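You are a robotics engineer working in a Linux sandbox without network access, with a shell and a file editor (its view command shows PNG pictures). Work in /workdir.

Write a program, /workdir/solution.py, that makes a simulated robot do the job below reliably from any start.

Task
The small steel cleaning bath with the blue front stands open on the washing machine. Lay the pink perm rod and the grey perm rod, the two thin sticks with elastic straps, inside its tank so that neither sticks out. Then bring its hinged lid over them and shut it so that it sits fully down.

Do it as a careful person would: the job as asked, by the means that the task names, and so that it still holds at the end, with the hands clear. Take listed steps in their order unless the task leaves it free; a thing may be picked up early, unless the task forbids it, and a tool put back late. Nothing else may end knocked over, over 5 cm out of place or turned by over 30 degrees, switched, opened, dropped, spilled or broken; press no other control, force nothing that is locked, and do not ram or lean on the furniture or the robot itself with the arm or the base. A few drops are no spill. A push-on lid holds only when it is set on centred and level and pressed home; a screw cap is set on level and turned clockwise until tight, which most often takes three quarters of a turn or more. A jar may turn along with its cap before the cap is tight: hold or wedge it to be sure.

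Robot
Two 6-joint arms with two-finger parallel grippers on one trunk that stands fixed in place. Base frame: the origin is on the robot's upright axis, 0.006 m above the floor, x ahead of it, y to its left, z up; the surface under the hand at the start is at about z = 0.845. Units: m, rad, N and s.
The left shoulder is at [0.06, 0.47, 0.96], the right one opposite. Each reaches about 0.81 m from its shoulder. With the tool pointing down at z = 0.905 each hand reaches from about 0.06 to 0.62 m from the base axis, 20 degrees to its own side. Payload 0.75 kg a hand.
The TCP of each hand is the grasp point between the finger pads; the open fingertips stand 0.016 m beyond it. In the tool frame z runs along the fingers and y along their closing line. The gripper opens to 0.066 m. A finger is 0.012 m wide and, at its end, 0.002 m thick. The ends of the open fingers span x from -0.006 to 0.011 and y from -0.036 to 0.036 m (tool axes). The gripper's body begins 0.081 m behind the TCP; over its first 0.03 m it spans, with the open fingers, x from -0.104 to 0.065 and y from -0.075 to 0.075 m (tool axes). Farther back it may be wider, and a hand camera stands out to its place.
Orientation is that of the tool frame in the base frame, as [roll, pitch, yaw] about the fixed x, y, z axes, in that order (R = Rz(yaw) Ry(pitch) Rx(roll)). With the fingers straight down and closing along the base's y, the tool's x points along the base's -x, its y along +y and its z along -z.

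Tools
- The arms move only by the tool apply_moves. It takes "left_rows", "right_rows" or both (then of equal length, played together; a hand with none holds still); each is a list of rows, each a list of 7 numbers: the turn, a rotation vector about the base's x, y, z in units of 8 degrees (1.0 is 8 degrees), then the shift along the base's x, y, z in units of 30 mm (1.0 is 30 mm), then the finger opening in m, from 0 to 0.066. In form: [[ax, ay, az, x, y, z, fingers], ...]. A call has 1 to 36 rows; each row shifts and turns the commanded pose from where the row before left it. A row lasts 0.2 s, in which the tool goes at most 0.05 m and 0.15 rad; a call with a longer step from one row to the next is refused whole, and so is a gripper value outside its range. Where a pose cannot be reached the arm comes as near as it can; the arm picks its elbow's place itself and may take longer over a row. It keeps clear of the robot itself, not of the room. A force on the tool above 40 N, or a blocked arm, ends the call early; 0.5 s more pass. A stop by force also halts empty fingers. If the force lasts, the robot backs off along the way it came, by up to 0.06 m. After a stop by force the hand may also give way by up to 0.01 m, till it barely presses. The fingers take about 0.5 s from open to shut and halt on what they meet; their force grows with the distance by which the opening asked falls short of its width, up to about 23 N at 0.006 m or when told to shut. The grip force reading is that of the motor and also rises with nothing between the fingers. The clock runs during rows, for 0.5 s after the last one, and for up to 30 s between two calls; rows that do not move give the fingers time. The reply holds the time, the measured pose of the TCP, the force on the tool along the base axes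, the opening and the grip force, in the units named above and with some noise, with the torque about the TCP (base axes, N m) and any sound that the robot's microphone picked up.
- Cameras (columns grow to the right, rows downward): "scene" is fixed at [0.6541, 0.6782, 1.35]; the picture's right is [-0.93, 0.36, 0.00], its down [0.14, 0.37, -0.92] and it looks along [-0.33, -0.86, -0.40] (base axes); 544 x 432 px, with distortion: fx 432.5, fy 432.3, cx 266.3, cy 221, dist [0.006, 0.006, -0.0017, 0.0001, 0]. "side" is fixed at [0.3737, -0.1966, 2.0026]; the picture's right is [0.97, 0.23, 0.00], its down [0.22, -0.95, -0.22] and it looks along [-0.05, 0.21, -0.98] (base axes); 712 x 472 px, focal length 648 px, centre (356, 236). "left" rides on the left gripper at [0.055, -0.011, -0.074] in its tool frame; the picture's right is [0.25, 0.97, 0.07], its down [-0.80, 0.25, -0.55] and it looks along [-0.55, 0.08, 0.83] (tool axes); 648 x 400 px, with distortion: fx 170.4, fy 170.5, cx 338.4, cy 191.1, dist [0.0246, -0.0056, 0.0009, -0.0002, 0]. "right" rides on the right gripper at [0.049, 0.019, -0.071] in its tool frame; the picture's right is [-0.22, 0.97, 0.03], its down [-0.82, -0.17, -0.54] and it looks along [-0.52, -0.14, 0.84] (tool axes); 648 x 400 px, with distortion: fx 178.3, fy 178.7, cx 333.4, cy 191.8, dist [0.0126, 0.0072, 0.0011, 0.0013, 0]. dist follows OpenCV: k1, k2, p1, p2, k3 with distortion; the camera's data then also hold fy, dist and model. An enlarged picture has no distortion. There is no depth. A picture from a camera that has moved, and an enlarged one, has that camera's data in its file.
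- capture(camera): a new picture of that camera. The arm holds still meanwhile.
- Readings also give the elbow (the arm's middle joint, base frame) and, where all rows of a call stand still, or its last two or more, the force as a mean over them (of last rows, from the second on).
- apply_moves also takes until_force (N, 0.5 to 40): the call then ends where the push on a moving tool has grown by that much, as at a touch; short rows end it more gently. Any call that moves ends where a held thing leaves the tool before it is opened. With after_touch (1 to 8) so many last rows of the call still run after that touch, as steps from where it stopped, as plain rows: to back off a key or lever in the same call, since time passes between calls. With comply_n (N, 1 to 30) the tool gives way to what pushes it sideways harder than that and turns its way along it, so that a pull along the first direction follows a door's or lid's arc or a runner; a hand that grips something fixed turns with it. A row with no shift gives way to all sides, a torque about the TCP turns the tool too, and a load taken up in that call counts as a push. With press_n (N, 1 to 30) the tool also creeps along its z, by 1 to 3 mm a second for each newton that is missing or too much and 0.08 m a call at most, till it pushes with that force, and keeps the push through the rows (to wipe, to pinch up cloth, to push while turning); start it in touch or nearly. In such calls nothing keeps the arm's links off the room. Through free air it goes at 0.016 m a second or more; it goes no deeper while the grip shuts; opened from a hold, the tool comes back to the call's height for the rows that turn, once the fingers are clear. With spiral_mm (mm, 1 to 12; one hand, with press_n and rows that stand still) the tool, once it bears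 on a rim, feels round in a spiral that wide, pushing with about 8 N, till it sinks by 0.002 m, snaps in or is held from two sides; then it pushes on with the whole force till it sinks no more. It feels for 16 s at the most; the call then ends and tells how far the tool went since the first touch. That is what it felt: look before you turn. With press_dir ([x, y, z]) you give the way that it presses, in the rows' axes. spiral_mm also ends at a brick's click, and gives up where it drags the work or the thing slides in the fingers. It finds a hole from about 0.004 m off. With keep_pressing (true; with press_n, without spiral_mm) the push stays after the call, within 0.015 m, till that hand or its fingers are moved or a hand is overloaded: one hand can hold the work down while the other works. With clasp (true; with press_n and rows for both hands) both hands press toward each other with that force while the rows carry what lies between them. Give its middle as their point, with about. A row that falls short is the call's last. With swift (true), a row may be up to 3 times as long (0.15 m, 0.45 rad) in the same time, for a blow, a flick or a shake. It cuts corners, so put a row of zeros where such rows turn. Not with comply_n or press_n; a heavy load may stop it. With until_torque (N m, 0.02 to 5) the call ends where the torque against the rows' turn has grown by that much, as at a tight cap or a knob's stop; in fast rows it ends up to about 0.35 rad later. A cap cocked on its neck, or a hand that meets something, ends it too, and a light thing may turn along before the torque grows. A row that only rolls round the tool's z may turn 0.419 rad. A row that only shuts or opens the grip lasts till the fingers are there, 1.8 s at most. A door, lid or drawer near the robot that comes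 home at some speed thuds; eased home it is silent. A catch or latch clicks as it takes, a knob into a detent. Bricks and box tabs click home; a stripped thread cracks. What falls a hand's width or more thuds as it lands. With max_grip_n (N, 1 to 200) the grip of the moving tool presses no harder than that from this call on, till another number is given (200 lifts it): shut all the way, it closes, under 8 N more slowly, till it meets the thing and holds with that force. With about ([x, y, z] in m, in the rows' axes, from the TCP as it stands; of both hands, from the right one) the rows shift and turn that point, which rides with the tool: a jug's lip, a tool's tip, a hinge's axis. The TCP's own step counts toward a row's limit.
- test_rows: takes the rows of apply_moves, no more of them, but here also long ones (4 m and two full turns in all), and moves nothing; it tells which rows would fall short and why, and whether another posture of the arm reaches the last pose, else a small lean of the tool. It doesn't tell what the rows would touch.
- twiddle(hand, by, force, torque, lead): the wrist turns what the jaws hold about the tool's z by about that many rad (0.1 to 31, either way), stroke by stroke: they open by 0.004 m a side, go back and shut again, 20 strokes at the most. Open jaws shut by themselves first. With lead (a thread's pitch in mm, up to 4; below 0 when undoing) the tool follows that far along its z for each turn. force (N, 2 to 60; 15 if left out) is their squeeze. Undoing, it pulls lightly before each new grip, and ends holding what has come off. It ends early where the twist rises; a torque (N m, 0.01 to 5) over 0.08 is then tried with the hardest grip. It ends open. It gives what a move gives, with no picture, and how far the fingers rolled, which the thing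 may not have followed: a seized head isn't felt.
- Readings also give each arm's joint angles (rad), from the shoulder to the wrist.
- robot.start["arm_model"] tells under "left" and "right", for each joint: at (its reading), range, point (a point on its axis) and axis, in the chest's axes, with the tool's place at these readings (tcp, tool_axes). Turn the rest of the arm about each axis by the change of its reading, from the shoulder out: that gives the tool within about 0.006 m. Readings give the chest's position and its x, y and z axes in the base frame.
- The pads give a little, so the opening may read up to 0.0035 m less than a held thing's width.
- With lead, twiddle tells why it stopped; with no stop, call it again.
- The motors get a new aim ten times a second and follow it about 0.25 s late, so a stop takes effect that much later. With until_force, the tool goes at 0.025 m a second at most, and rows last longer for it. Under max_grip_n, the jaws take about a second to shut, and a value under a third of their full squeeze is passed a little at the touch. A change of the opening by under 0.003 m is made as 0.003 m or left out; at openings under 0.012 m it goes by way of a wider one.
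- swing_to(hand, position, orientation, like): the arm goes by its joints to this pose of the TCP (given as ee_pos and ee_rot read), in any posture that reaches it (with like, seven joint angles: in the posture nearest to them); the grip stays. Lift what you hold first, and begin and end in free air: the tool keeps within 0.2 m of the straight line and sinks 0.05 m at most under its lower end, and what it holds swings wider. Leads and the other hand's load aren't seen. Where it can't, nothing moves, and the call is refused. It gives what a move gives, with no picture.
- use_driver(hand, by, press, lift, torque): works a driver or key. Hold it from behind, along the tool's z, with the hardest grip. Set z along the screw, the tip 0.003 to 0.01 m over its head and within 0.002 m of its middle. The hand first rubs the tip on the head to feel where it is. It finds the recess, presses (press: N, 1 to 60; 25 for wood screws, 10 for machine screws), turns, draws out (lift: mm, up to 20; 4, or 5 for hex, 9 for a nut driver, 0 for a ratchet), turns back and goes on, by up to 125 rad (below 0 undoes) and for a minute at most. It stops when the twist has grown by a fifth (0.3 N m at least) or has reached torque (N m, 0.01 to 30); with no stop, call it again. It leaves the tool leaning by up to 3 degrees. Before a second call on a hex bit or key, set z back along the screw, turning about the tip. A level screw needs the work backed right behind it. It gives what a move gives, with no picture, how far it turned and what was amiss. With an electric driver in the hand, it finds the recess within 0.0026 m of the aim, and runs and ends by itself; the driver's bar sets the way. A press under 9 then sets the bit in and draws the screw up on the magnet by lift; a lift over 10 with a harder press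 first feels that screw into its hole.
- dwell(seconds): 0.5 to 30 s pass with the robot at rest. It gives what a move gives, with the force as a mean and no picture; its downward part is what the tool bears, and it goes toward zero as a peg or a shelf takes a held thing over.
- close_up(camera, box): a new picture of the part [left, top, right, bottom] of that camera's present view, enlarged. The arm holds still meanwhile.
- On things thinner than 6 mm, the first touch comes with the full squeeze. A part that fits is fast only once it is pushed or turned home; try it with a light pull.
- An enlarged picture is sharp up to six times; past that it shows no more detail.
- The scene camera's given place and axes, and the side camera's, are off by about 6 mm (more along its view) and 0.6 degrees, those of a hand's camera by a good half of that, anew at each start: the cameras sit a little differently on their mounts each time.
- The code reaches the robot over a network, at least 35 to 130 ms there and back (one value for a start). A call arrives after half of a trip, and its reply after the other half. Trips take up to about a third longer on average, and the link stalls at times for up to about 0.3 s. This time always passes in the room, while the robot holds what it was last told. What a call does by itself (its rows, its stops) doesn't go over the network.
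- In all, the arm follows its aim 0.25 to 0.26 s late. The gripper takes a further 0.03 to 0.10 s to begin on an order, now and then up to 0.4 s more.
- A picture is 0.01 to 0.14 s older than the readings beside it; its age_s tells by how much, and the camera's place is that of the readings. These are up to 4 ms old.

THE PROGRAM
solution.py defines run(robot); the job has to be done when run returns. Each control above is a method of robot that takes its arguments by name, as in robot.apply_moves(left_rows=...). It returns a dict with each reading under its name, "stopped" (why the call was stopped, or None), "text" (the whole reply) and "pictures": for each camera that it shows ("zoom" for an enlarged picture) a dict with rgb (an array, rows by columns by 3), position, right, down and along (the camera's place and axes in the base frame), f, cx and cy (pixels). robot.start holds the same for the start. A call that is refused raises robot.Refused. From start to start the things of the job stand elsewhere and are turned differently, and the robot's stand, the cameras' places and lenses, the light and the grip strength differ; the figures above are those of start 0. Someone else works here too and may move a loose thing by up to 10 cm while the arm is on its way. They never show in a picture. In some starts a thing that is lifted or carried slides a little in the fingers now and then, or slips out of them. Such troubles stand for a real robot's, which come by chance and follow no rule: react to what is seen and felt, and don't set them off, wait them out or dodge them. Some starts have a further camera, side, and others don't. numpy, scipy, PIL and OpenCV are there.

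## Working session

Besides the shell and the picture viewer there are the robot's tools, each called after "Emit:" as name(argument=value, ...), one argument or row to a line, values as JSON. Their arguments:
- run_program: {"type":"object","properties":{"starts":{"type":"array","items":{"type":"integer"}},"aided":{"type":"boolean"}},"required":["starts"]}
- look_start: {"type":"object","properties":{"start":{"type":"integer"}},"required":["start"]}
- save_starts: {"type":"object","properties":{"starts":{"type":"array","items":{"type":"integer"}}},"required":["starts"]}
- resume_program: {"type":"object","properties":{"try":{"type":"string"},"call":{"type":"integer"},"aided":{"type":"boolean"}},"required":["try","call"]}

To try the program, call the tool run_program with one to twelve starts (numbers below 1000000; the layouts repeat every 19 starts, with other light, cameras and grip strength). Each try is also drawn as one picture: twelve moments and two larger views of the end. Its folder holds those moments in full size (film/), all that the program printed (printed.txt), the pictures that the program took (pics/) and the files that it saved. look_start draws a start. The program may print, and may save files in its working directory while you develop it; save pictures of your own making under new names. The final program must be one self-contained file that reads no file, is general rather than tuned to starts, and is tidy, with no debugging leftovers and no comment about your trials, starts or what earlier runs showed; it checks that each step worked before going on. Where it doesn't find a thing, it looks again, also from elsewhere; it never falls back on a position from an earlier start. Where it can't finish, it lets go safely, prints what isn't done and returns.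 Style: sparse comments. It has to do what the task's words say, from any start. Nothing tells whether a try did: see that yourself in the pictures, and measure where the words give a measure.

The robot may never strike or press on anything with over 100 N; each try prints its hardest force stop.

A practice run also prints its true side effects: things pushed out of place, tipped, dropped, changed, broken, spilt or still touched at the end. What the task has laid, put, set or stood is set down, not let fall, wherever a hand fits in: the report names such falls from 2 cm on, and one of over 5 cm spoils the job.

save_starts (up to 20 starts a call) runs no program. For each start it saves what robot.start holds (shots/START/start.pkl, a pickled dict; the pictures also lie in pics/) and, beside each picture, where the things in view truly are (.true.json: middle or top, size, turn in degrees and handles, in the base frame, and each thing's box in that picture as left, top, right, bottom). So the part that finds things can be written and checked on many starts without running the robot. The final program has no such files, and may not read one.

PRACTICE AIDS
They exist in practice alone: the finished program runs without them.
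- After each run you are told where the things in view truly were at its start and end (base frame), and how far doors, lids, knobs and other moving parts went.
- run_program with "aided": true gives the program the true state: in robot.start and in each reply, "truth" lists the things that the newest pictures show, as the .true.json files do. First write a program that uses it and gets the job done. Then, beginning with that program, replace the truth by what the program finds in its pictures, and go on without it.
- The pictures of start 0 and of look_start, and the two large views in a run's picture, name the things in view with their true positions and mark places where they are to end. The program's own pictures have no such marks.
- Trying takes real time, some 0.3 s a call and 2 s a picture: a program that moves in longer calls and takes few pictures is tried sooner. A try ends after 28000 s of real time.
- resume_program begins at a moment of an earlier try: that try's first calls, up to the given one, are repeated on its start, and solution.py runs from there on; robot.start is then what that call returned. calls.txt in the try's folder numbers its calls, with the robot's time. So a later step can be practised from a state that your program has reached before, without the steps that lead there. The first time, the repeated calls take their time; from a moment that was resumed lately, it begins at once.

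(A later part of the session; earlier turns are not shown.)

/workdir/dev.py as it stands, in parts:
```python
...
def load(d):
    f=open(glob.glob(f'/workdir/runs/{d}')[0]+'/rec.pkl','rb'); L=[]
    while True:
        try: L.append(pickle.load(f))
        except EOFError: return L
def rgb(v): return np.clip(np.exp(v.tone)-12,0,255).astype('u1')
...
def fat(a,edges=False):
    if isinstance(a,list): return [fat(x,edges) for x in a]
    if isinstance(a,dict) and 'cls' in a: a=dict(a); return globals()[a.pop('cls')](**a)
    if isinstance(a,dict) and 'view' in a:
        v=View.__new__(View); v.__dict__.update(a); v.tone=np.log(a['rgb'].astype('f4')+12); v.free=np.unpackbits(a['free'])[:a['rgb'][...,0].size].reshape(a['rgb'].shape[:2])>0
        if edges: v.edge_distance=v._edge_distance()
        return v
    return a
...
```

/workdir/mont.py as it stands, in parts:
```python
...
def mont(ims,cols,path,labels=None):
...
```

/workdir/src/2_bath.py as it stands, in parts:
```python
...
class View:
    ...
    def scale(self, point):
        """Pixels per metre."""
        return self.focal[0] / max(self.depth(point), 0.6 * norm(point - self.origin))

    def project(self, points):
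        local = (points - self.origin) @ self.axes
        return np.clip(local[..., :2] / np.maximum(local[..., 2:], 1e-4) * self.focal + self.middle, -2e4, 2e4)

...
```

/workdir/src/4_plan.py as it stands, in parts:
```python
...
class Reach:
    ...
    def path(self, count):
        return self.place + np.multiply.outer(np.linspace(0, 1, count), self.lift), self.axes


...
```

```bash
cd /workdir && cat src/4_plan.py; cat dev.py pics.py exp/wrap.py exp/rec.py t_rod.py
```

```text
# ---------------------------------------------------------------- planning

TOP_HOVER, TANK_HOVER, GRASP_GAP, RELEASE_GAP = 0.05, 0.08, 0.036, 0.02
GRIP_OFFSETS, GRIP_PITCHES = np.linspace(-0.027, 0.027, 7), np.radians(np.arange(-54, 55, 6))
EASY, TOO_HARD = 4.0, 30.0


@dataclass
class Scene:
    """What stands on the work top. Cord and plug are a cloud of points, as are places unfit to lay a rod on."""
    bath: Bath
    mugs: list
    unfit: cKDTree
    cord: cKDTree
    laid: cKDTree

    def surroundings_distance(self, points):
        mugs = [corner_distance(norm((points - foot)[..., :2]) - 0.047, points[..., 2] - foot[2] - 0.1)
                for foot in self.mugs]
        return reduce(np.minimum, mugs, WORK_AREA[0][1] - 0.06 - points[..., 0])

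    def distance(self, points):
        return reduce(np.minimum, [self.bath.body_distance(points), self.bath.lid_distance(points),
                                   self.surroundings_distance(points)])


def cloud(*points):
    return cKDTree(np.vstack([np.zeros((1, 3)), *points]))


def cloud_distance(tree, points, limit):
    return np.minimum(tree.query(points, distance_upper_bound=limit)[0], limit)


@dataclass(frozen=True)
class Grip:
    """How a rod sits in the fingers: how far from its middle they hold it, and how they are tipped along it."""
    offset: float
    pitch: float

    @property
    def direction(self):
        return vec(-np.cos(self.pitch), 0, -np.sin(self.pitch))

    @property
    def middle(self):
        depth = (ROD_HEIGHT - 0.006 * np.abs(np.sin(self.pitch))) / np.cos(self.pitch)
        return TIP - scaled(depth, Z) - scaled(self.offset, self.direction)

    @property
    def points(self):
        return rod_points(self.middle, self.direction)

    @property
    def cost(self):
        return 0.6 * self.pitch ** 2 + (self.offset / 0.032) ** 2

    def change_cost(self, other):
        return 2000 * np.abs(other.offset - self.offset) + 100 * np.abs(other.pitch - self.pitch)


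@dataclass(frozen=True)
class Reach:
    """A true pose of the tool and the straight way from there to its hover."""
    place: np.ndarray
    axes: np.ndarray
    lift: np.ndarray

    @property
    def hover(self):
        return self.place + self.lift, self.axes

    def path(self, count):
        return self.place + np.multiply.outer(np.linspace(0, 1, count), self.lift), self.axes


@dataclass(frozen=True)
class Transfer:
    cost: float
    arm: "Arm"
    grip: Grip
    drop: Reach
    into_tank: bool


def reach_for(grip, middle, yaw, lean, tilt=0.0, slant=0.5, height=TOP_HOVER):
    """The reach for a lying rod. lean turns the tool round the rod, tilt raises one end of the rod,
    slant bends the way up toward the tool's own direction."""
    axes = about(Z, yaw) @ about(Y, tilt) @ about(X, lean) @ about(Y, np.pi + grip.pitch)
    place = middle - np.einsum("...ij,...j", axes, grip.middle)
    way = scaled(1 - slant, Z) - scaled(slant, axes[..., 2])
    return Reach(place, axes, height * way / np.maximum(way[..., 2:], 0.3))


def posture_cost(arm, scene, joints):
    return 1.5 * arm.model.strain(joints) + crowding(scene.distance(arm.model.links(joints)[1]).min(-1), 0.05, 0.075)


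def reach_cost(arm, scene, reach, gap):
    path = reach.path(2 + int(reach.lift[..., 2].max() / 0.06))
    points = posed(*path, arm.shape(gap))
    palm_height = points[0, :, FINGER_POINTS:, 2].min(-1) - scene.bath.z
    return (3 * crowding(scene.distance(points).min((0, -1)), 0.004, 0.022) + crowding(palm_height, 0.015, 0.035)
            + posture_cost(arm, scene, arm.joints_for(*path)).max(0))


def cord_cost(arm, scene, reach):
    """The price of brushing the cord or the plug, and a far higher one of catching them in the grip."""
    brushed = 1 - cloud_distance(scene.cord, posed(*reach.path(2), arm.shape(GRASP_GAP)), 0.01) / 0.01
    local = (scene.cord.data[::1 + scene.cord.n // 400] - reach.place[:, None]) @ reach.axes
    between = corner_distance(np.abs(local[..., 0] - TIP[0]) - 0.007 - 0.35 * (TIP[2] - local[..., 2]),
                              np.abs(local[..., 1]) - GRASP_GAP / 2, np.abs(local[..., 2] + 0.03) - 0.046)
    return 1.5 * brushed.max((0, -1)) + 0.05 * brushed.sum((0, -1)) + 5 * np.clip(1 - between.min(-1) / 0.012, 0, 1.5) ** 2


def grasp_cost(arm, scene, grip, middle, yaw, lean):
    reach = reach_for(grip, middle, yaw, lean)
    return grip.cost + 7 * lean ** 2 + reach_cost(arm, scene, reach, GRASP_GAP) + cord_cost(arm, scene, reach)


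def plan_grasp(arm, scene, rod, grip):
    """Cost, yaw and lean of the best way to take the rod in that grip."""
    options = grid([rod.yaw, rod.yaw + np.pi], np.radians([-30, -22, -14, -7, 0, 7, 14, 22, 30]))
    costs = grasp_cost(arm, scene, grip, rod.middle, *options.T)
    return costs.min(), *options[costs.argmin()]


def grip_prices(arm, scene, rod):
    """A function that tells what it costs to take the rod in a grip, and the least of these costs."""
    table = np.array([[plan_grasp(arm, scene, rod, Grip(offset, pitch))[0] for pitch in GRIP_PITCHES]
                      for offset in GRIP_OFFSETS])
    between = RegularGridInterpolator((GRIP_OFFSETS, GRIP_PITCHES), table)
    return lambda grip: between(vec(grip.offset, grip.pitch)), table.min()


def plan_into_tank(arm, scene, price):
    bath = scene.bath

    def unpack(offset, pitch, along, across, yaw, lean, tilt, slant):
        level = np.maximum(FLOAT_LEVEL - 0.007, TANK_FLOOR + ROD_HEIGHT + ROD_HALF * np.abs(np.sin(tilt)))
        grip, spot = Grip(offset, pitch), bath.to_base(vec(along, across, level))
        return grip, reach_for(grip, spot, bath.yaw + yaw, lean, tilt, slant, TANK_HOVER), 5 * tilt ** 2 + 0.2 * slant ** 2

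    def cost(*numbers):
        grip, drop, extra = unpack(*numbers)
        rod = posed(*drop.path(6), grip.points)
        toward_lid = bath.to_own(drop.place - 0.085 * drop.axes[..., 2])[:, 1]
        return (price(grip) + extra + reach_cost(arm, scene, drop, RELEASE_GAP) + crowding(-toward_lid, -0.04, -0.03)
                + 2 * crowding(bath.body_distance(rod).min((0, -1)) - ROD_END, 0.004, 0.02)
                + 1.5 * (1 - cloud_distance(scene.laid, rod[0], 0.032).min(-1) / 0.032))

    total, numbers = cheapest(
        minimise(cost, [GRIP_OFFSETS[[0, -1]], GRIP_PITCHES[[0, -1]], (-0.06, 0.06), (-0.035, 0.035),
                        (yaw - 0.55, yaw + 0.55), (-0.9, 0.9), (-0.55, 0.55), (0, 1)], rounds=60)
        for yaw in np.arange(-4, 4) * np.pi / 4)
    return Transfer(total, arm, *unpack(*numbers)[:2], True)


def plan_hand_over(arm, scene, price, onward):
    """Lay the rod on a free spot of the top where the other arm can take it for its onward transfer."""
    def unpack(offset, pitch, x, y, yaw, lean):
        grip, spot = Grip(offset, pitch), vec(x, y, scene.bath.z + ROD_HEIGHT)
        return grip, reach_for(grip, spot, yaw, lean), spot

    def cost(flip, other_lean, *numbers):
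        grip, drop, spot = unpack(*numbers)
        yaw, lean = numbers[4:]
        free = cloud_distance(scene.unfit, rod_points(spot, heading(yaw)), 0.06).min(-1)
        return (price(grip) + lean ** 2 + reach_cost(arm, scene, drop, GRASP_GAP) + 2 * crowding(free, 0.025, 0.06)
                + grasp_cost(onward.arm, scene, onward.grip, spot, yaw + flip, other_lean) - onward.grip.cost)

    total, numbers = cheapest(
        minimise(cost, [(flip, flip), (-0.52, 0.52), GRIP_OFFSETS[[0, -1]], GRIP_PITCHES[[0, -1]],
                        (0.25, 0.65), (-0.2, 0.2), (yaw - 0.9, yaw + 0.9), (-0.7, 0.7)])
        for flip in (0, np.pi) for yaw in np.arange(4) * np.pi / 2)
    return Transfer(total + onward.cost + 1, arm, *unpack(*numbers[2:])[:2], False)


def plan_transfer(arm, other, scene, price, least, may_hand_over):
    """The best next move for a rod: into the tank, or to where the other arm can take it there."""
    plans = [plan_into_tank(arm, scene, price)]
    if plans[0].cost > (least + EASY if may_hand_over else TOO_HARD):
        onward = plan_into_tank(other, scene, lambda grip: 2 * grip.cost)
        if least + onward.cost + 1 < plans[0].cost:
            plans.append(plan_hand_over(arm, scene, price, onward))
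    return min(plans, key=lambda plan: plan.cost)


def cheapest(results):
    return min(results, key=lambda result: result[0])


def plan_slide(arm, scene, grasp, grip):
    """The level shift that draws the grasped rod clear of the cord before it is lifted."""
    shifts = grid(*[np.linspace(-0.08, 0.08, 17)] * 2, [0])
    places = grasp.place + np.concatenate([np.linspace(0 * shifts, shifts, 5)[1:],
                                           np.linspace(shifts, shifts + 2.5 * grasp.lift, 12)[1:]])
    hand = posed(places[1::2], grasp.axes, arm.shape(0.01)[::2])
    snag = 1 - cloud_distance(scene.cord, posed(places, grasp.axes, grip.points), 0.026).min((0, -1)) / 0.026
    brush = 1 - cloud_distance(scene.cord, hand, 0.012).min(-1) / 0.012
    costs = (12 * norm(shifts) + 10 * snag ** 2 + 3 * brush.mean(0) + crowding(scene.distance(hand).min((0, -1)), 0.0, 0.012)
             + 0.3 * posture_cost(arm, scene, arm.joints_for(places[3:9], grasp.axes)).max(0))
    return shifts[costs.argmin()] * (snag[len(shifts) // 2] > 0)


def plan_route(arm, scene, goal, load):
    """Postures from the present one to the goal, and the hand's room at each."""
    start = arm.model.solve(*arm.pose)
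    steps = np.linspace(0, 1, 25)[:, None]
    shape = np.vstack([arm.shape(arm.gap)[::3], load])

    def trace(*bulges):
        early, late = np.split(vec(*bulges)[..., None, :], 2, -1)
        joints = start + steps * (goal - start) + 8 * steps * (1 - steps) * (early * (1 - steps) ** 2 + late * steps ** 2)
        place, axes, _ = arm.model.forward(joints)
        place, axes = arm.as_true(place, axes)
        return joints, place, posed(place, axes, shape)

    def cost(*bulges):
        joints, place, points = trace(*bulges)
        room, height = scene.distance(points).min(-1), points[..., 2].min(-1) - scene.bath.z
        to_ends = [norm(place - place[:, [end]]) for end in (0, -1)]
        wanted_room = np.minimum(room[:, :1] + 0.4 * to_ends[0], room[:, -1:] + 0.4 * to_ends[1]).clip(max=0.045)
        aside = [norm((place - place[:, [end]])[..., :2]) for end in (0, -1)]
        wanted_height = np.minimum(height[:, :1] + 1.5 * aside[0], height[:, -1:] + 1.5 * aside[1]).clip(max=0.14)
        return (3 * norm(np.diff(points[:, :, ::25], axis=1)).sum(1).mean(-1) + 0.2 * norm(vec(*bulges)) ** 2
                + crowding(room - wanted_room, -0.012, 0).max(1) + crowding(height - wanted_height, -0.03, 0).max(1)
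                + 2 * posture_cost(arm, scene, joints[:, 1::2]).mean(1) * 0.2)

    bulges = np.zeros(12)
    if np.abs(goal - start).max() > 0.12:
        _, bulges = minimise(cost, np.outer([0.3, 0.5, 0.5, 0.4, 0.5, 0.6] * 2, (-1, 1)), size=30, rounds=50)
    joints, _, points = trace(*bulges)
    return joints, scene.distance(points).min(-1)


def plan_look(arm, scene, target, eyes=(), distances=(0.3, 0.5)):
    """A true pose clear of all things from which the hand's camera sees the target, from another side than eyes."""
    def pose(forward, sideways, roll, distance):
        axes = turn(vec(forward, sideways, 0)) @ about(Z, roll) @ about(Y, np.pi)
        return target - np.einsum("...ij,...j", axes, arm.lens + scaled(distance, SIGHT)), axes

    def cost(*numbers):
        place, axes = pose(*numbers)
        joints, points = arm.joints_for(place, axes), posed(place, axes, arm.shape(WIDE_OPEN)[::3])
        sight = axes @ SIGHT
        blocked = scene.bath.hides(target + grid(*[(-0.025, 0.025)] * 2, [0.005]), (place + axes @ arm.lens)[:, None], 0)
        return (posture_cost(arm, scene, joints) + crowding(scene.distance(points).min(-1), 0.05, 0.08)
                + crowding(points[..., 2].min(-1) - scene.bath.z, 0.15, 0.18) + 3 * blocked.mean(-1)
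                + 2 * (1 + sight[:, 2]) + 0.1 * joints[:, 5] ** 2 + 2 * (numbers[3] - distances[0])
                + sum(2 * np.clip(1 - norm(sight - unit(target - eye)) / 0.7, 0, 1) for eye in eyes))

    return pose(*minimise(cost, [(-1.1, 1.1), (-1.1, 1.1), (-np.pi, np.pi), distances], size=30, rounds=30)[1])


def plan_stroke(arm, scene, end):
    """Cost and true poses for shut fingertips that push the lid's outside round its hinge to the angle end.
    The first pose leads in and the last leads away."""
    bath, shape = scene.bath, arm.shape(0)
    angles = np.pad(np.linspace(bath.lid, end, 7), 1, "edge")[:, None]
    standoff = np.pad(np.full(7, 0.002), 1, constant_values=0.035)[:, None]
    wanted = np.minimum(0.35 * norm(shape - TIP) - 0.006, 0.03)

    def poses(across, radius, forward, sideways, roll, more_forward, more_sideways):
        swing = vec(forward + (angles - end) * more_forward, sideways + (angles - end) * more_sideways, 0)
        axes = turn(swing) @ about(Z, roll) @ about(Y, np.pi)
        touch = bath.to_base(HINGE + np.einsum("...ij,...j", about(-X, angles), vec(across, -radius, standoff)))
        return touch - axes @ TIP, axes

    def cost(across, radius, *attitude):
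        place, axes = poses(across, radius, *attitude)
        points, joints = posed(place, axes, shape), arm.joints_for(place, axes)
        forearm = arm.model.links(joints)[1]
        forearm_room = np.minimum(bath.lid_distance(forearm, angles), bath.body_distance(forearm)).min(-1)
        room = np.minimum(bath.body_distance(points[..., FINGER_POINTS:, :]).min(-1),
                          scene.surroundings_distance(points).min(-1))
        return ((1.5 * arm.model.strain(joints) + crowding(forearm_room, 0.05, 0.075) + crowding(room, 0.015, 0.035)
                 + 2 * crowding((bath.lid_distance(points, angles) - wanted).min(-1), -0.012, 0)).max(0)
                + crowding(np.minimum(0.101 - np.abs(across), 0.137 - radius), 0.016, 0.034) + 10 * (0.12 - radius)
                + 0.5 * norm(vec(*attitude[3:])) ** 2 + (end == 0) * (1 + axes[-1, :, 2, 2]))

    total, numbers = cheapest(
        minimise(cost, [side, (0.07, 0.12), (-1.4, 1.4), (-1.4, 1.4), (-np.pi, np.pi), (-0.7, 0.7), (-0.7, 0.7)], size=30)
        for side in ((-0.084, -0.055), (0.055, 0.084)))
    place, axes = poses(*numbers[:, None])
    return total, arm, list(zip(place[:, 0], axes[:, 0]))


import time,sys,glob
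exec(''.join(open(f).read() for f in sorted(glob.glob('/workdir/src/*.py'))))
from summ import *
from mont import mont
def tb(T):
    b=[t for t in T if t['name']=='ultrasonic bath'][0]; l=[t for t in T if t['name']=='ultrasonic bath lid'][0]
    return Bath(*b['centre'][:2],b['centre'][2]-.0612,np.radians(b['yaw']),np.radians(l['now']))
def load(d):
    f=open(glob.glob(f'/workdir/runs/{d}')[0]+'/rec.pkl','rb'); L=[]
    while True:
        try: L.append(pickle.load(f))
        except EOFError: return L
def rgb(v): return np.clip(np.exp(v.tone)-12,0,255).astype('u1')
def draw(v,b=None,rods=(),pts=None):
    im=rgb(v).copy()
    if b is not None:
        P,S,seen=b.edges_in(v)
        for p in P[seen]: cv2.circle(im,tuple(np.rint(p).astype(int)),1,(0,255,0),-1)
    for r in rods:
        for p in v.project(r.points): cv2.circle(im,tuple(np.rint(p).astype(int)),1,(255,255,0),-1)
    if pts is not None:
        for p in v.project(pts): cv2.circle(im,tuple(np.rint(p).astype(int)),1,(255,0,0),-1)
    return im
def rectv(v,o,a,b,ra,rb,res=.0004,g=.02):
    A=np.arange(*ra,res);B=np.arange(*rb,res)
    im=cv2.remap(rgb(v),v.project(o+A[None,:,None]*a+B[:,None,None]*b).astype('f4'),None,cv2.INTER_CUBIC);o2=im.copy()
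    for t in np.arange(-.4,.4,g):
        i=int(round((t-ra[0])/res));j=int(round((t-rb[0])/res));col=(255,0,0) if abs(t)<1e-6 else (0,255,0)
        cv2.line(o2,(i,0),(i,9999),col);cv2.line(o2,(0,j),(9999,j),col)
    return cv2.addWeighted(im,.8,o2,.2,0)
class Fake:
    def __init__(s,st): s.start=st
    def capture(s,camera): return s.start
def shot(s): return Rig(Fake(pickle.load(open(f'/workdir/shots/{s}/start.pkl','rb'))))
def fat(a,edges=False):
    if isinstance(a,list): return [fat(x,edges) for x in a]
    if isinstance(a,dict) and 'cls' in a: a=dict(a); return globals()[a.pop('cls')](**a)
    if isinstance(a,dict) and 'view' in a:
        v=View.__new__(View); v.__dict__.update(a); v.tone=np.log(a['rgb'].astype('f4')+12); v.free=np.unpackbits(a['free'])[:a['rgb'][...,0].size].reshape(a['rgb'].shape[:2])>0
        if edges: v.edge_distance=v._edge_distance()
        return v
    return a
def dumps(run,name):
    f=open(f'/workdir/runs/{run}/dump.pkl','rb')
    while True:
        try: d=pickle.load(f)
        except (EOFError,pickle.UnpicklingError): return
        if d[0]==name: yield d[1],fat(d[2],True),fat(d[3])
from dev import *
# pics.py cols width run:n,n,... run:n...
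cols,w=int(sys.argv[1]),int(sys.argv[2]); I=[];Lb=[]
if os.path.exists('v/a.png'): os.remove('v/a.png')
for a in sys.argv[3:]:
    r,ns=a.split(':'); L=load(r)
    for n in ns.split(','):
        im=list(L[int(n)][2]['pictures'].values())[0]['rgb']
        I.append(cv2.resize(im,(w,im.shape[0]*w//im.shape[1]),interpolation=cv2.INTER_AREA));Lb.append(r.split('start')[1]+':'+n)
mont(I,cols,'v/a.png',Lb)

import time as _t, traceback as _tb
_run = run
def _fmt(w):
    if isinstance(w,(float,np.floating)): return f'{w:.4g}'
    if isinstance(w,np.ndarray): return np.array2string(w,precision=3 if np.abs(w).max(initial=0)<1.5 else 1,suppress_small=True,max_line_width=300)
    if isinstance(w,Rod): return f'<{w.colour} {_fmt(w.middle)} {np.degrees(w.yaw):.0f} h{w.half*1e3:.1f} m{w.match:.2f}>'
    if isinstance(w,Bath): return f'<bath {_fmt(w.foot)} {np.degrees(w.yaw):.1f} lid {np.degrees(w.lid):.1f}>'
    if isinstance(w,Grip): return f'<off {w.offset*1e3:.0f} pitch {np.degrees(w.pitch):.0f}>'
    if isinstance(w,(list,tuple)): return '('+' '.join(map(_fmt,w))+')'
    return str(w)
def run(robot):
    global note, REC
    REC = robot = Rec(robot, drop=DROP); f=open('log.txt','w'); t0=_t.time()
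    def note(*w): print(f'{robot.n:3d} {_t.time()-t0:3.0f}s',*map(_fmt,w),file=f,flush=True)
    D=open('dump.pkl','wb')
    def slim(a):
        if isinstance(a,View): return dict(view=1,name=a.camera.name,rgb=np.clip(np.rint(np.exp(a.tone)-12),0,255).astype('u1'),free=np.packbits(a.free),**{k:getattr(a,k) for k in('focal','middle','origin','axes','given_origin','given_axes','fix','slack','size')})
        if isinstance(a,(Bath,Rod)): return dict(cls=type(a).__name__,**a.__dict__)
        if isinstance(a,(list,tuple)): return [slim(x) for x in a]
        return a
    def spy(name):
        g=globals()[name]
        def h(*a):
            r=g(*a); _pk.dump((name,robot.n,slim(a),slim(r)),D); D.flush(); return r
        globals()[name]=h
    for n in ('search_rod','find_cord','measure_lid'): spy(n)
    try: _run(robot)
    except Exception as e:
        note(_tb.format_exc()); print('EXC',repr(e))
    note('end')

import pickle as _pk
class Rec:
    def __init__(s,r,drop=()):
        s.r=r; s.Refused=r.Refused; s.n=0; s.start=dict(r.start); s.start['pictures']={k:v for k,v in r.start['pictures'].items() if k not in drop}
        s.f=open('rec.pkl','wb'); _pk.dump(('start',{},s.start),s.f); s.truth=r.start.get('truth')
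    def __getattr__(s,n):
        def f(**k):
            o=getattr(s.r,n)(**k); s.n+=1; _pk.dump((n,k,o),s.f); s.f.flush(); s.truth=o.get('truth',s.truth)
            return o
        return f
from dev import *
def one(s):
    rig=shot(s); T=truth(s); B=tb(T); out=f'{s}'; R=[t for t in T if t['name']=='perm rod']; t0=time.time()
    for c in rig.fixed_cameras:
        _,v=register(B,c.look(),np.array([1e-4]*5),.04)
        for col in('pink','grey'):
            out+=f' |{c.name[1]}{col[0]}'
            for r in search_rod(v,B,col,vec(.5,0,B.z+ROD_HEIGHT),.42,2):
                t=min(R,key=lambda t:norm(t['centre']-r.middle)); e=norm(t['centre']-r.middle)
                out+=f' {r.match*100:.0f}'+(f'({e*1e3:.0f},{np.degrees(wrap(r.yaw-np.radians(t["yaw"]),np.pi)):.0f})' if e<.03 else 'x')
    return out+f' {time.time()-t0:.0f}s'
if __name__=='__main__':
    from multiprocessing import Pool
    for o in Pool(2).imap(one,sys.argv[1:] or sorted(map(int,os.listdir('shots')))[:37]): print(o)
```

```bash
cd /workdir && ls runs | tail -12; du -sh runs; df -h . | tail -1; cat summ.py mont.py; for s in 8; do echo == $s; cut -c1-200 runs/009_start$s/log.txt | head -90; done
```

```text
004_start13
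004_start18
007_start1
007_start12
008_start1
008_start5
009_start14
009_start16
009_start18
009_start2
009_start8
009_start9
2.4G	runs
/dev/vda        252G  4.0G   78G   5% /
import pickle,json,glob,sys,os
import numpy as np
np.set_printoptions(precision=3,suppress=True)
def truth(s):
    T={}
    for f in glob.glob(f'shots/{s}/pics/*.true.json'):
        for t in json.load(open(f))['things']:
            T[(t['name'],tuple(t['centre']))]=t
    return list(T.values())
if __name__=='__main__':
  for s in (sys.argv[1:] or sorted(map(int,os.listdir('shots')))):
    d=pickle.load(open(f'shots/{s}/start.pkl','rb'))
    print('==',s,'L',d['left_ee_pos'],'R',d['right_ee_pos'])
    for c in ('scene','side'):
        if c in d['pictures']:
            p=d['pictures'][c];print('  ',c,p['position'],p['along'],p['f'],p['rgb'].shape)
    for t in sorted(truth(s),key=lambda t:t['name']):
        if 'dial' in t['name'] or 'dryer' in t['name'] or 'cord' in t['name'] or 'timer' in t['name']: continue
        print('     ',{k:v for k,v in t.items() if k not in('box','moves','shut_open')})
import pickle,sys,os,cv2,numpy as np
def mont(ims,cols,path,labels=None):
    h=max(i.shape[0] for i in ims);w=max(i.shape[1] for i in ims)
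    rows=(len(ims)+cols-1)//cols
    M=np.zeros((rows*h,cols*w,3),np.uint8)
    for k,i in enumerate(ims):
        i=np.ascontiguousarray(i).copy()
        if labels: cv2.putText(i,str(labels[k]),(4,18),0,.6,(255,255,0),2)
        M[k//cols*h:k//cols*h+i.shape[0],k%cols*w:k%cols*w+i.shape[1]]=i
    cv2.imwrite(path,M[...,::-1])
if __name__=='__main__':
    S=sorted(map(int,os.listdir('shots')))
    D={s:pickle.load(open(f'shots/{s}/start.pkl','rb')) for s in S}
    for c in('scene','side'):
        for j in range(2):
            ss=S[1:][j*9:j*9+9]
            mont([D[s]['pictures'][c]['rgb'] for s in ss],3,f'v/{c}{j}.png',ss)
== 8
  4  14s bath <bath [0.515 0.054 0.844] -119.2 lid 99.6> ((0.6918 2.266) (0.7755 2.601))
  4  14s mugs ()
  6  27s register left 0.7061 2.962 [-0.2 -0.4 -1.9] [-9.9 16.8 10. ]
  6  27s mugs ()
  9  43s register right 0.6744 2.459 [-0.9 -2.8  4.2] [-4.7 12.5 -6.3]
  9  44s mugs ([0.64  0.196 0.844])
 11  53s mugs ([0.64  0.196 0.844])
 12  62s spot side (<pink [ 0.562 -0.173  0.851] 120 h38.1 m0.85>)
 14  71s register right 0.7083 1.247 [1.2 1.7 1. ] [ 3.  -1.9 -3.3]
 14  71s mugs ([0.632 0.204 0.844])
 15  73s spot right (<pink [ 0.564 -0.171  0.851] 120 h37.7 m0.83>)
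 15  73s cord 12278 0.01323
 17  82s spot right (<pink [ 0.578 -0.15   0.851] 121 h35.2 m0.71>)
 17  82s cord 2076 0.01451
 19  90s spot right (<pink [ 0.553 -0.19   0.851] 121 h36.7 m0.75>)
 19  91s cord 1960 0.01837
 19  91s rod <pink [ 0.562 -0.173  0.851] 120 h38.1 m0.85>
 19 100s plan right 0.5587 3.917 <off 6 pitch 30> True 0.005265
 22 113s spot right (<pink [ 0.564 -0.176  0.851] 121 h36.9 m0.87>)
 22 113s hover off [ 1.9 -3.2  0. ] 0.4759 lean 14
 23 115s watch 0.7647 2.602
 35 126s touch -0.007718
 36 127s gap 0.0124
 36 128s slide [ 0.01 -0.04  0.  ]
 47 156s register right 0.7356 1.093 [-1.9  0.8 -0.9] [ 2.  -4.2  0.9]
 49 164s register right 0.7499 1.088 [-0.616 -0.201 -0.556] [-0.7  2.4  1.7]
 59 181s drop left -0.003175 [-1.7  0.3 -3.2] gap 0.0112
 66 192s register right 0.8161 1.264 [-1.206 -0.63   0.148] [-0.1  5.4  1.1]
 66 192s in tank (<pink [0.529 0.044 0.936] 43 h37.5 m0.95> <pink [0.543 0.058 0.936] 42 h37.2 m0.32> <pink [0.512 0.029 0.936] 44 h33.3 m0.29>)
 69 206s mugs ([0.632 0.204 0.844])
 70 214s spot side (<grey [0.473 0.261 0.851] 139 h40.8 m0.64>)
 72 222s register left 0.6182 1.073 [0.196 0.429 0.712] [-0.2  1.6 -4. ]
 72 223s mugs ([0.64  0.196 0.844])
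 73 225s spot left (<grey [0.477 0.27  0.851] 141 h37.5 m0.70>)
 73 225s cord 372 0.04715
 73 225s rod <grey [0.477 0.27  0.851] 141 h37.5 m0.70>
 73 234s plan left 1.175e-32 2.616 <off -9 pitch -9> True 0.01355
 76 249s spot left (<grey [0.474 0.26  0.851] 138 h38.4 m0.52>)
 76 249s hover off [ -3. -10.   0.] -2.7 lean 0
 79 252s spot left (<grey [0.477 0.268 0.851] 139 h39.1 m0.44>)
 79 252s SETBACK the grey rod is not where it was
 87 267s follow <bath [0.514 0.053 0.844] -119.1 lid 100.1> 1.919
 88 268s mugs ([0.64  0.196 0.844])
 89 276s spot side (<grey [0.473 0.261 0.852] 139 h40.7 m0.64>)
 91 284s register left 0.6445 1.246 [-0.619  0.717  0.04 ] [-0.2 -4.4  2.5]
 91 284s mugs ([0.632 0.204 0.844])
 92 286s spot left (<grey [0.476 0.272 0.852] 141 h37.6 m0.69>)
 92 286s cord 407 0.05686
 92 286s rod <grey [0.476 0.272 0.852] 141 h37.6 m0.69>
 92 291s plan left 0.00658 2.672 <off -9 pitch -8> True 0.01322
 95 303s spot left (<grey [0.476 0.262 0.852] 139 h39.2 m0.49>)
 95 303s SETBACK the grey rod is not where it was
103 318s follow <bath [0.514 0.053 0.845] -119.2 lid 99.9> 1.982
104 319s mugs ([0.632 0.204 0.845])
105 328s spot side (<grey [0.473 0.261 0.852] 139 h40.7 m0.61>)
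107 337s register left 0.6167 1.188 [-0.064  0.192  0.033] [0.324 0.494 0.078]
107 337s mugs ([0.632 0.204 0.845])
108 339s spot left (<grey [0.476 0.272 0.852] 141 h37.7 m0.69>)
108 339s cord 306 0.05214
108 339s rod <grey [0.476 0.272 0.852] 141 h37.7 m0.69>
108 345s plan left 0.00658 2.71 <off -9 pitch -6> True 0.01336
111 357s spot left (<grey [0.476 0.264 0.852] 139 h39.0 m0.47>)
111 357s SETBACK the grey rod is not where it was
119 372s follow <bath [0.514 0.053 0.845] -119.1 lid 100.1> 1.958
120 373s mugs ([0.632 0.204 0.845])
121 384s spot side (<grey [0.473 0.261 0.852] 139 h40.9 m0.60>)
123 392s register left 0.6304 1.227 [-0.342  0.265 -0.533] [-0.8 -4.  -0.9]
123 393s mugs ([0.632 0.204 0.845])
124 394s spot left (<grey [0.474 0.265 0.852] 140 h37.6 m0.69>)
124 394s cord 171 0.08272
124 394s rod <grey [0.474 0.265 0.852] 140 h37.6 m0.69>
124 399s plan left 0.00658 2.604 <off -8 pitch -10> True 0.01358
127 412s spot left (<grey [0.473 0.258 0.852] 139 h38.8 m0.49>)
127 412s SETBACK the grey rod is not where it was
135 426s follow <bath [0.514 0.052 0.845] -119.1 lid 100.0> 1.98
136 428s mugs ([0.632 0.204 0.845])
137 436s spot side (<grey [0.474 0.26  0.852] 139 h40.6 m0.58>)
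139 444s register left 0.6351 1.172 [ 0.081 -0.091  0.377] [1.2 4.  0.3]
139 444s mugs ([0.632 0.204 0.845])
140 446s spot left (<grey [0.476 0.27  0.852] 141 h37.8 m0.68>)
140 446s cord 150 0.05401
140 446s rod <grey [0.476 0.27  0.852] 141 h37.8 m0.68>
140 451s plan left 0.00658 2.727 <off -9 pitch -7> True 0.01362
143 464s spot left (<grey [0.475 0.263 0.852] 140 h38.8 m0.49>)
143 464s SETBACK the grey rod is not where it was
151 479s follow <bath [0.514 0.052 0.845] -119.0 lid 101.6> 1.929
152 480s mugs ([0.632 0.204 0.845])
153 491s spot side (<grey [0.472 0.261 0.852] 139 h40.3 m0.60>)
155 499s register left 0.6263 1.165 [-0.184  0.142  0.218] [-0.06   0.476 -0.947]
155 499s mugs ([0.632 0.204 0.845])
```

```bash
cd /workdir && for s in 14; do echo == $s; cut -c1-200 runs/009_start$s/log.txt | head -120; done
```

```text
== 14
  4  15s bath <bath [ 0.412 -0.043  0.853] 25.7 lid 100.9> ((0.7146 2.635) (0.729 2.592))
  4  15s mugs ()
  6  28s register left 0.7367 2.253 [ 1.6 -0.   1.4] [-2.3 -3.2 -3.3]
  6  28s mugs ()
  9  42s register right 0.7231 2.537 [0.3 0.4 1.7] [-0.3  0.6 -4.4]
  9  42s mugs ()
 11  50s mugs ()
 12  59s spot side (<pink [0.392 0.206 0.861] 19 h37.5 m0.95>)
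 14  67s register left 0.5821 0.5619 [-0.693 -0.886 -0.107] [ 2.4 -3.  -3.4]
 15  69s spot left (<pink [0.382 0.204 0.861] 19 h37.4 m0.97>)
 15  69s cord 2608 0.04955
 17  76s spot left (<pink [0.372 0.211 0.861] 20 h35.5 m0.97>)
 17  76s cord 1715 0.04955
 19  83s spot left (<pink [0.391 0.204 0.861] 19 h36.7 m0.92>)
 19  83s cord 3384 0.04955
 19  83s rod <pink [0.392 0.206 0.861] 19 h37.5 m0.95>
 19 101s plan left 1.175e-32 12.16 <off -1 pitch 16> False 0.04978
 19 105s plan right 13.13 14.09 <off -27 pitch -42> True 0.01499
 21 127s spot left (<pink [0.389 0.21  0.861] 20 h36.6 m0.97>)
 21 127s hover off [-2.7  3.8  0. ] 0.801 lean 7
 22 128s watch 0.7492 2.592
 32 137s touch 0.003883
 33 139s gap 0.0113
 49 177s drop left 0.003693 [-0.5 -1.   3.7] gap 0.011
 57 198s mugs ()
 58 204s spot side (<pink [0.314 0.09  0.861] 107 h37.5 m0.92>)
 60 211s register left 0.7307 1.559 [-0.465 -1.089  0.666] [-0.1  3.5  3.6]
 60 212s mugs ()
 61 213s spot left (<pink [0.313 0.089 0.861] 108 h37.7 m0.94>)
 61 214s cord 3281 0.0317
 63 221s spot left (<pink [0.309 0.099 0.861] 106 h37.4 m0.95>)
 63 221s cord 2042 0.03721
 65 228s spot left (<pink [0.324 0.075 0.861] 107 h38.4 m0.93>)
 65 228s cord 1782 0.03721
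 65 228s rod <pink [0.313 0.089 0.861] 108 h37.7 m0.94>
 65 233s plan left 2.878 13.71 <off -22 pitch 29> True 0.002478
 65 237s plan right 8.588 9.203 <off -27 pitch 6> True 0.01542
 70 259s spot right (<pink [0.312 0.101 0.861] 107 h39.0 m0.91>)
 70 259s hover off [-0.6 12.   0. ] -0.2794 lean -22
 73 263s spot right (<pink [0.313 0.088 0.861] 107 h39.1 m0.94>)
 73 263s hover off [ 0.307 -1.073  0.   ] 0.1029 lean -22
 74 264s watch 0.7625 2.567
 78 269s touch 0.02658
 78 269s SETBACK the fingers do not get down to the pink rod
 86 286s follow <bath [ 0.412 -0.043  0.854] 25.8 lid 100.7> 2.184
 87 287s mugs ()
 88 294s spot side (<pink [0.314 0.09  0.861] 107 h37.2 m0.92>)
 90 302s register left 0.7212 1.586 [ 0.366  0.274 -0.274] [ 1.425 -0.802  1.176]
 90 303s mugs ()
 91 305s spot left (<pink [0.313 0.09  0.861] 107 h37.6 m0.94>)
 91 305s cord 3160 0.03256
 93 314s spot left (<pink [0.31  0.097 0.861] 106 h37.5 m0.95>)
 93 314s cord 1735 0.0371
 95 323s spot left (<pink [0.323 0.081 0.861] 108 h37.7 m0.93>)
 95 323s cord 1538 0.0371
 95 323s rod <pink [0.313 0.09  0.861] 107 h37.6 m0.94>
 95 328s plan left 2.503 13.67 <off -8 pitch 22> True 0.002471
 95 332s plan right 8.492 8.899 <off -18 pitch -6> True 0.0156
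101 357s spot right (<pink [0.31  0.09  0.861] 107 h38.2 m0.90>)
101 357s hover off [-2.4  0.   0. ] 0.1064 lean -30
102 358s watch 0.7555 2.523
109 366s touch 0.009632
110 368s gap 0
110 368s SETBACK the pink rod is not between the fingers
119 384s follow <bath [ 0.412 -0.043  0.854] 25.7 lid 100.7> 2.128
120 385s mugs ()
121 392s spot side (<pink [0.322 0.092 0.861] 107 h37.8 m0.92>)
123 399s register left 0.706 1.677 [-0.303 -0.344  0.53 ] [-3.8  0.2 -0.3]
123 400s mugs ()
124 401s spot left (<pink [0.319 0.092 0.861] 108 h37.8 m0.94>)
124 401s cord 3461 0.02569
126 409s spot left (<pink [0.315 0.101 0.861] 106 h37.5 m0.95>)
126 409s cord 1995 0.03092
128 417s spot left (<pink [0.332 0.077 0.861] 108 h38.1 m0.93>)
128 417s cord 1779 0.03092
128 417s rod <pink [0.319 0.092 0.861] 108 h37.8 m0.94>
128 423s plan left 3.614 22.75 <off -27 pitch 24> True -0.002448
128 427s plan right 7.019 7.497 <off -18 pitch 0> True 0.01562
135 454s spot right (<pink [0.321 0.092 0.861] 107 h38.9 m0.91>)
135 454s hover off [2.  0.6 0. ] -0.5273 lean -30
136 455s watch 0.743 2.579
144 464s touch 0.009694
145 466s gap 0.0113
145 466s slide [-0.03 -0.05  0.  ]
155 489s register right 0.7483 0.6355 [0.77  0.742 0.56 ] [-1.8  6.5 -1.8]
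157 496s register right 0.7522 0.6253 [ 0.237  0.007 -0.084] [-1.226 -0.98  -0.034]
167 513s drop left -0.0003571 [ 0.172 -0.377 -0.357] gap 0.0113
174 525s register right 0.8587 0.9837 [-0.265 -0.102 -0.386] [ 2.9  2.7 -0.4]
174 525s in tank (<pink [ 0.391 -0.029  0.946] 26 h37.4 m0.91> <pink [ 0.374 -0.037  0.946] 26 h38.0 m0.30>)
176 534s mugs ()
177 541s spot side (<grey [ 0.455 -0.217  0.861] 74 h37.9 m0.85>)
179 550s register right 0.4728 0.4546 [0.682 0.349 0.031] [-2.1  4.3  2.1]
180 551s spot right (<grey [ 0.45  -0.214  0.861] 74 h37.6 m0.54>)
180 551s cord 20 0.07815
182 559s spot right (<grey [ 0.445 -0.226  0.861] 76 h34.7 m0.63>)
182 559s cord 143 0.07472
184 568s spot right (<grey [ 0.443 -0.192  0.861] 72 h36.8 m0.56>)
184 568s cord 400 0.07472
184 568s rod <grey [ 0.455 -0.217  0.861] 74 h37.9 m0.85>
184 572s plan right 1.175e-32 0.588 <off -3 pitch 17> True 0.01707
187 588s spot right (<grey [ 0.451 -0.219  0.861] 74 h37.1 m0.78>)
187 588s hover off [-3.7 -2.2  0. ] 0.2333 lean 0
188 589s watch 0.7447 2.591
200 604s touch -0.005044
201 606s gap 0.011
207 624s register right 0.7195 0.7652 [-0.284  0.644 -0.542] [-7.3  3.9  8. ]
210 635s register right 0.7154 0.5558 [ 0.062 -0.387 -0.453] [1.9 1.9 1.5]
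210 635s SETBACK the right hand does not see the bath where it should be
216 646s follow <bath [ 0.413 -0.043  0.854] 25.9 lid 101.0> 1.84
218 665s register right 0.6892 0.6646 [-0.191 -0.372  0.017] [ 0.2  2.  -3.5]
220 674s register right 0.7528 0.5587 [ 0.071 -0.16   0.268] [-0.5  1.2 -2.1]
220 674s SETBACK the right hand does not see the bath where it should be
226 684s follow <bath [ 0.413 -0.043  0.854] 25.9 lid 101.0> 1.905
228 703s register right 0.7407 0.637 [ 0.069  0.015 -0.498] [ 1.7  1.4 -1.1]
231 714s register right 0.7167 0.6148 [-0.211 -0.268  0.329] [-1.4  0.4 -2.2]
241 736s drop left -0.0005084 [-1.088  1.373 -0.508] gap 0.011
248 752s register right 0.7848 1.156 [-0.753 -0.709 -0.239] [-4.9 -1.7  9.5]
248 753s in tank (<grey [ 0.458 -0.025  0.946] 94 h38.0 m0.23>)
250 763s register right 0.7751 1.176 [-0.195  0.265  0.461] [ 4.9 -5.  -5.8]
250 764s in tank ()
```

```bash
cd /workdir && cat > exp/mkset.py <<'E'
import sys; sys.path.insert(0,'/workdir')
from dev import *
# collects the search_rod calls of runs into set/<run>_<n>_<k>.pkl
os.makedirs('set',exist_ok=True)
for run in sys.argv[1:]:
    f=open(f'runs/{run}/dump.pkl','rb'); cnt={}
    while True:
        try: d=pickle.load(f)
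        except (EOFError,pickle.UnpicklingError): break
        if d[0]!='search_rod': continue
        v,b,col,c,reach=d[2][:5]
        kind='tank' if c[2]>b['z']+.05 else 'wide' if reach>.1 else 'hover' if reach==.035 else 'spot'
        key=(col,kind,v['name']); cnt[key]=cnt.get(key,0)+1
        if cnt[key]>(4 if kind!='wide' else 3): continue
        pickle.dump(d,open(f'set/{run}_{d[1]:03d}_{col}_{kind}_{v["name"]}.pkl','wb'))
    print(run,cnt)
E
python exp/mkset.py 009_start2 009_start8 009_start9 009_start14 009_start16 009_start18; ls set | wc -l; ls runs/008_start1 runs/009_start2; cat runs/009_start2/printed.txt | head; ls set | grep grey_tank
```

```text
009_start2 {('pink', 'wide', 'side'): 2, ('pink', 'spot', 'side'): 2, ('pink', 'spot', 'right'): 2, ('pink', 'hover', 'right'): 2, ('pink', 'hover', 'left'): 1, ('pink', 'tank', 'left'): 1, ('grey', 'wide', 'side'): 7, ('grey', 'spot', 'side'): 25, ('grey', 'spot', 'left'): 23, ('grey', 'hover', 'left'): 2, ('grey', 'tank', 'left'): 13, ('grey', 'tank', 'right'): 12, ('grey', 'wide', 'scene'): 6, ('grey', 'spot', 'scene'): 18, ('grey', 'wide', 'left'): 36, ('grey', 'wide', 'right'): 36, ('grey', 'spot', 'right'): 18}
009_start8 {('pink', 'wide', 'side'): 1, ('pink', 'spot', 'side'): 1, ('pink', 'spot', 'right'): 3, ('pink', 'hover', 'right'): 1, ('pink', 'tank', 'right'): 1, ('grey', 'wide', 'side'): 7, ('grey', 'spot', 'side'): 7, ('grey', 'spot', 'left'): 7, ('grey', 'hover', 'left'): 8}
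009_start9 {('pink', 'wide', 'side'): 2, ('pink', 'spot', 'side'): 2, ('pink', 'spot', 'right'): 3, ('pink', 'hover', 'right'): 3, ('pink', 'hover', 'left'): 2, ('pink', 'tank', 'left'): 1, ('grey', 'wide', 'side'): 7, ('grey', 'spot', 'side'): 17, ('grey', 'wide', 'scene'): 7, ('grey', 'spot', 'scene'): 25, ('grey', 'spot', 'left'): 35, ('grey', 'hover', 'left'): 1, ('grey', 'tank', 'left'): 13, ('grey', 'tank', 'right'): 12, ('grey', 'wide', 'left'): 36, ('grey', 'wide', 'right'): 36, ('grey', 'spot', 'right'): 32}
009_start14 {('pink', 'wide', 'side'): 4, ('pink', 'spot', 'side'): 4, ('pink', 'spot', 'left'): 12, ('pink', 'hover', 'left'): 1, ('pink', 'hover', 'right'): 4, ('pink', 'tank', 'right'): 1, ('grey', 'wide', 'side'): 5, ('grey', 'spot', 'side'): 5, ('grey', 'spot', 'right'): 18, ('grey', 'hover', 'right'): 1, ('grey', 'tank', 'right'): 9, ('grey', 'tank', 'left'): 8, ('grey', 'wide', 'scene'): 4, ('grey', 'spot', 'scene'): 16, ('grey', 'wide', 'left'): 24, ('grey', 'spot', 'left'): 15, ('grey', 'wide', 'right'): 24}
009_start16 {('pink', 'wide', 'side'): 2, ('pink', 'spot', 'side'): 2, ('pink', 'spot', 'right'): 6, ('pink', 'hover', 'right'): 1, ('pink', 'hover', 'left'): 2, ('pink', 'tank', 'left'): 1, ('grey', 'wide', 'side'): 4, ('grey', 'spot', 'side'): 8, ('grey', 'spot', 'left'): 14, ('grey', 'hover', 'left'): 3, ('grey', 'tank', 'left'): 5, ('grey', 'tank', 'right'): 3, ('grey', 'wide', 'scene'): 1, ('grey', 'spot', 'scene'): 4, ('grey', 'wide', 'left'): 6, ('grey', 'wide', 'right'): 6, ('grey', 'spot', 'right'): 10}
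009_start18 {('pink', 'wide', 'side'): 1, ('pink', 'spot', 'side'): 1, ('pink', 'spot', 'left'): 3, ('pink', 'hover', 'left'): 1, ('pink', 'tank', 'left'): 1, ('grey', 'wide', 'side'): 7, ('grey', 'spot', 'side'): 25, ('grey', 'spot', 'right'): 30, ('grey', 'hover', 'right'): 1, ('grey', 'tank', 'right'): 13, ('grey', 'tank', 'left'): 12, ('grey', 'wide', 'scene'): 6, ('grey', 'spot', 'scene'): 24, ('grey', 'wide', 'left'): 36, ('grey', 'wide', 'right'): 36, ('grey', 'spot', 'left'): 17}
266
runs/008_start1:
calls.txt
film
film.png
log.txt
pics
printed.txt
rec.pkl
solution.py

runs/009_start2:
calls.txt
dump.pkl
film
film.png
log.txt
pics
printed.txt
rec.pkl
solution.py
the grey rod is not to be seen
the grey rod is not to be seen
the grey rod is not to be seen
the grey rod is not to be seen
the grey rod is not to be seen
the grey rod is not to be seen
NOT DONE grey
009_start14_248_grey_tank_right.pkl
009_start14_250_grey_tank_right.pkl
009_start14_252_grey_tank_right.pkl
009_start14_255_grey_tank_left.pkl
009_start14_257_grey_tank_left.pkl
009_start14_318_grey_tank_left.pkl
009_start14_322_grey_tank_right.pkl
009_start14_325_grey_tank_left.pkl
009_start16_201_grey_tank_left.pkl
009_start16_204_grey_tank_left.pkl
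009_start16_206_grey_tank_left.pkl
009_start16_209_grey_tank_right.pkl
009_start16_211_grey_tank_right.pkl
009_start16_292_grey_tank_left.pkl
009_start16_295_grey_tank_right.pkl
009_start18_109_grey_tank_right.pkl
009_start18_111_grey_tank_right.pkl
009_start18_113_grey_tank_right.pkl
009_start18_116_grey_tank_left.pkl
009_start18_118_grey_tank_left.pkl
009_start18_187_grey_tank_left.pkl
009_start18_190_grey_tank_right.pkl
009_start18_193_grey_tank_left.pkl
009_start2_147_grey_tank_left.pkl
009_start2_149_grey_tank_left.pkl
009_start2_151_grey_tank_left.pkl
009_start2_154_grey_tank_right.pkl
009_start2_156_grey_tank_right.pkl
009_start2_212_grey_tank_left.pkl
009_start2_215_grey_tank_right.pkl
009_start2_221_grey_tank_right.pkl
009_start9_147_grey_tank_left.pkl
009_start9_149_grey_tank_left.pkl
009_start9_151_grey_tank_left.pkl
009_start9_154_grey_tank_right.pkl
009_start9_156_grey_tank_right.pkl
009_start9_221_grey_tank_left.pkl
009_start9_224_grey_tank_right.pkl
009_start9_230_grey_tank_right.pkl
```

```bash
cd /workdir && cat >> dev.py <<'E'
def item(f,edges=False):
    d=pickle.load(open(f,'rb')); return fat(d[2],edges),fat(d[3])
def crop(v,c,r,w=300,im=None):
    p=v.project(c); h=r*v.scale(c); M=np.array([[2*h/w,0,p[0]-h],[0,2*h/w,p[1]-h]])
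    return cv2.warpAffine(rgb(v) if im is None else im,M,(w,w),flags=cv2.WARP_INVERSE_MAP|cv2.INTER_CUBIC)
E
cat > exp/see.py <<'E'
import sys; sys.path.insert(0,'/workdir')
from dev import *
cols,w,r=int(sys.argv[1]),int(sys.argv[2]),float(sys.argv[3]); I=[];L=[]
if os.path.exists('v/a.png'): os.remove('v/a.png')
for f in sum([sorted(glob.glob('set/'+p)) for p in sys.argv[4:]],[]):
    (v,b,col,c,*_),res=item(f); I.append(crop(v,c,r,w)); L.append(f.split('start')[1].split('_'+col)[0]+(f' {res[0].match:.2f}' if res else ''))
mont(I,cols,'v/a.png',L)
E
python exp/see.py 5 300 .11 '009_start14_2*grey_tank*' '009_start16_2[01]*grey_tank*' '009_start18_1[01]*grey_tank*' '009_start[29]_1*grey_tank*'
```

```text
(no output)
```

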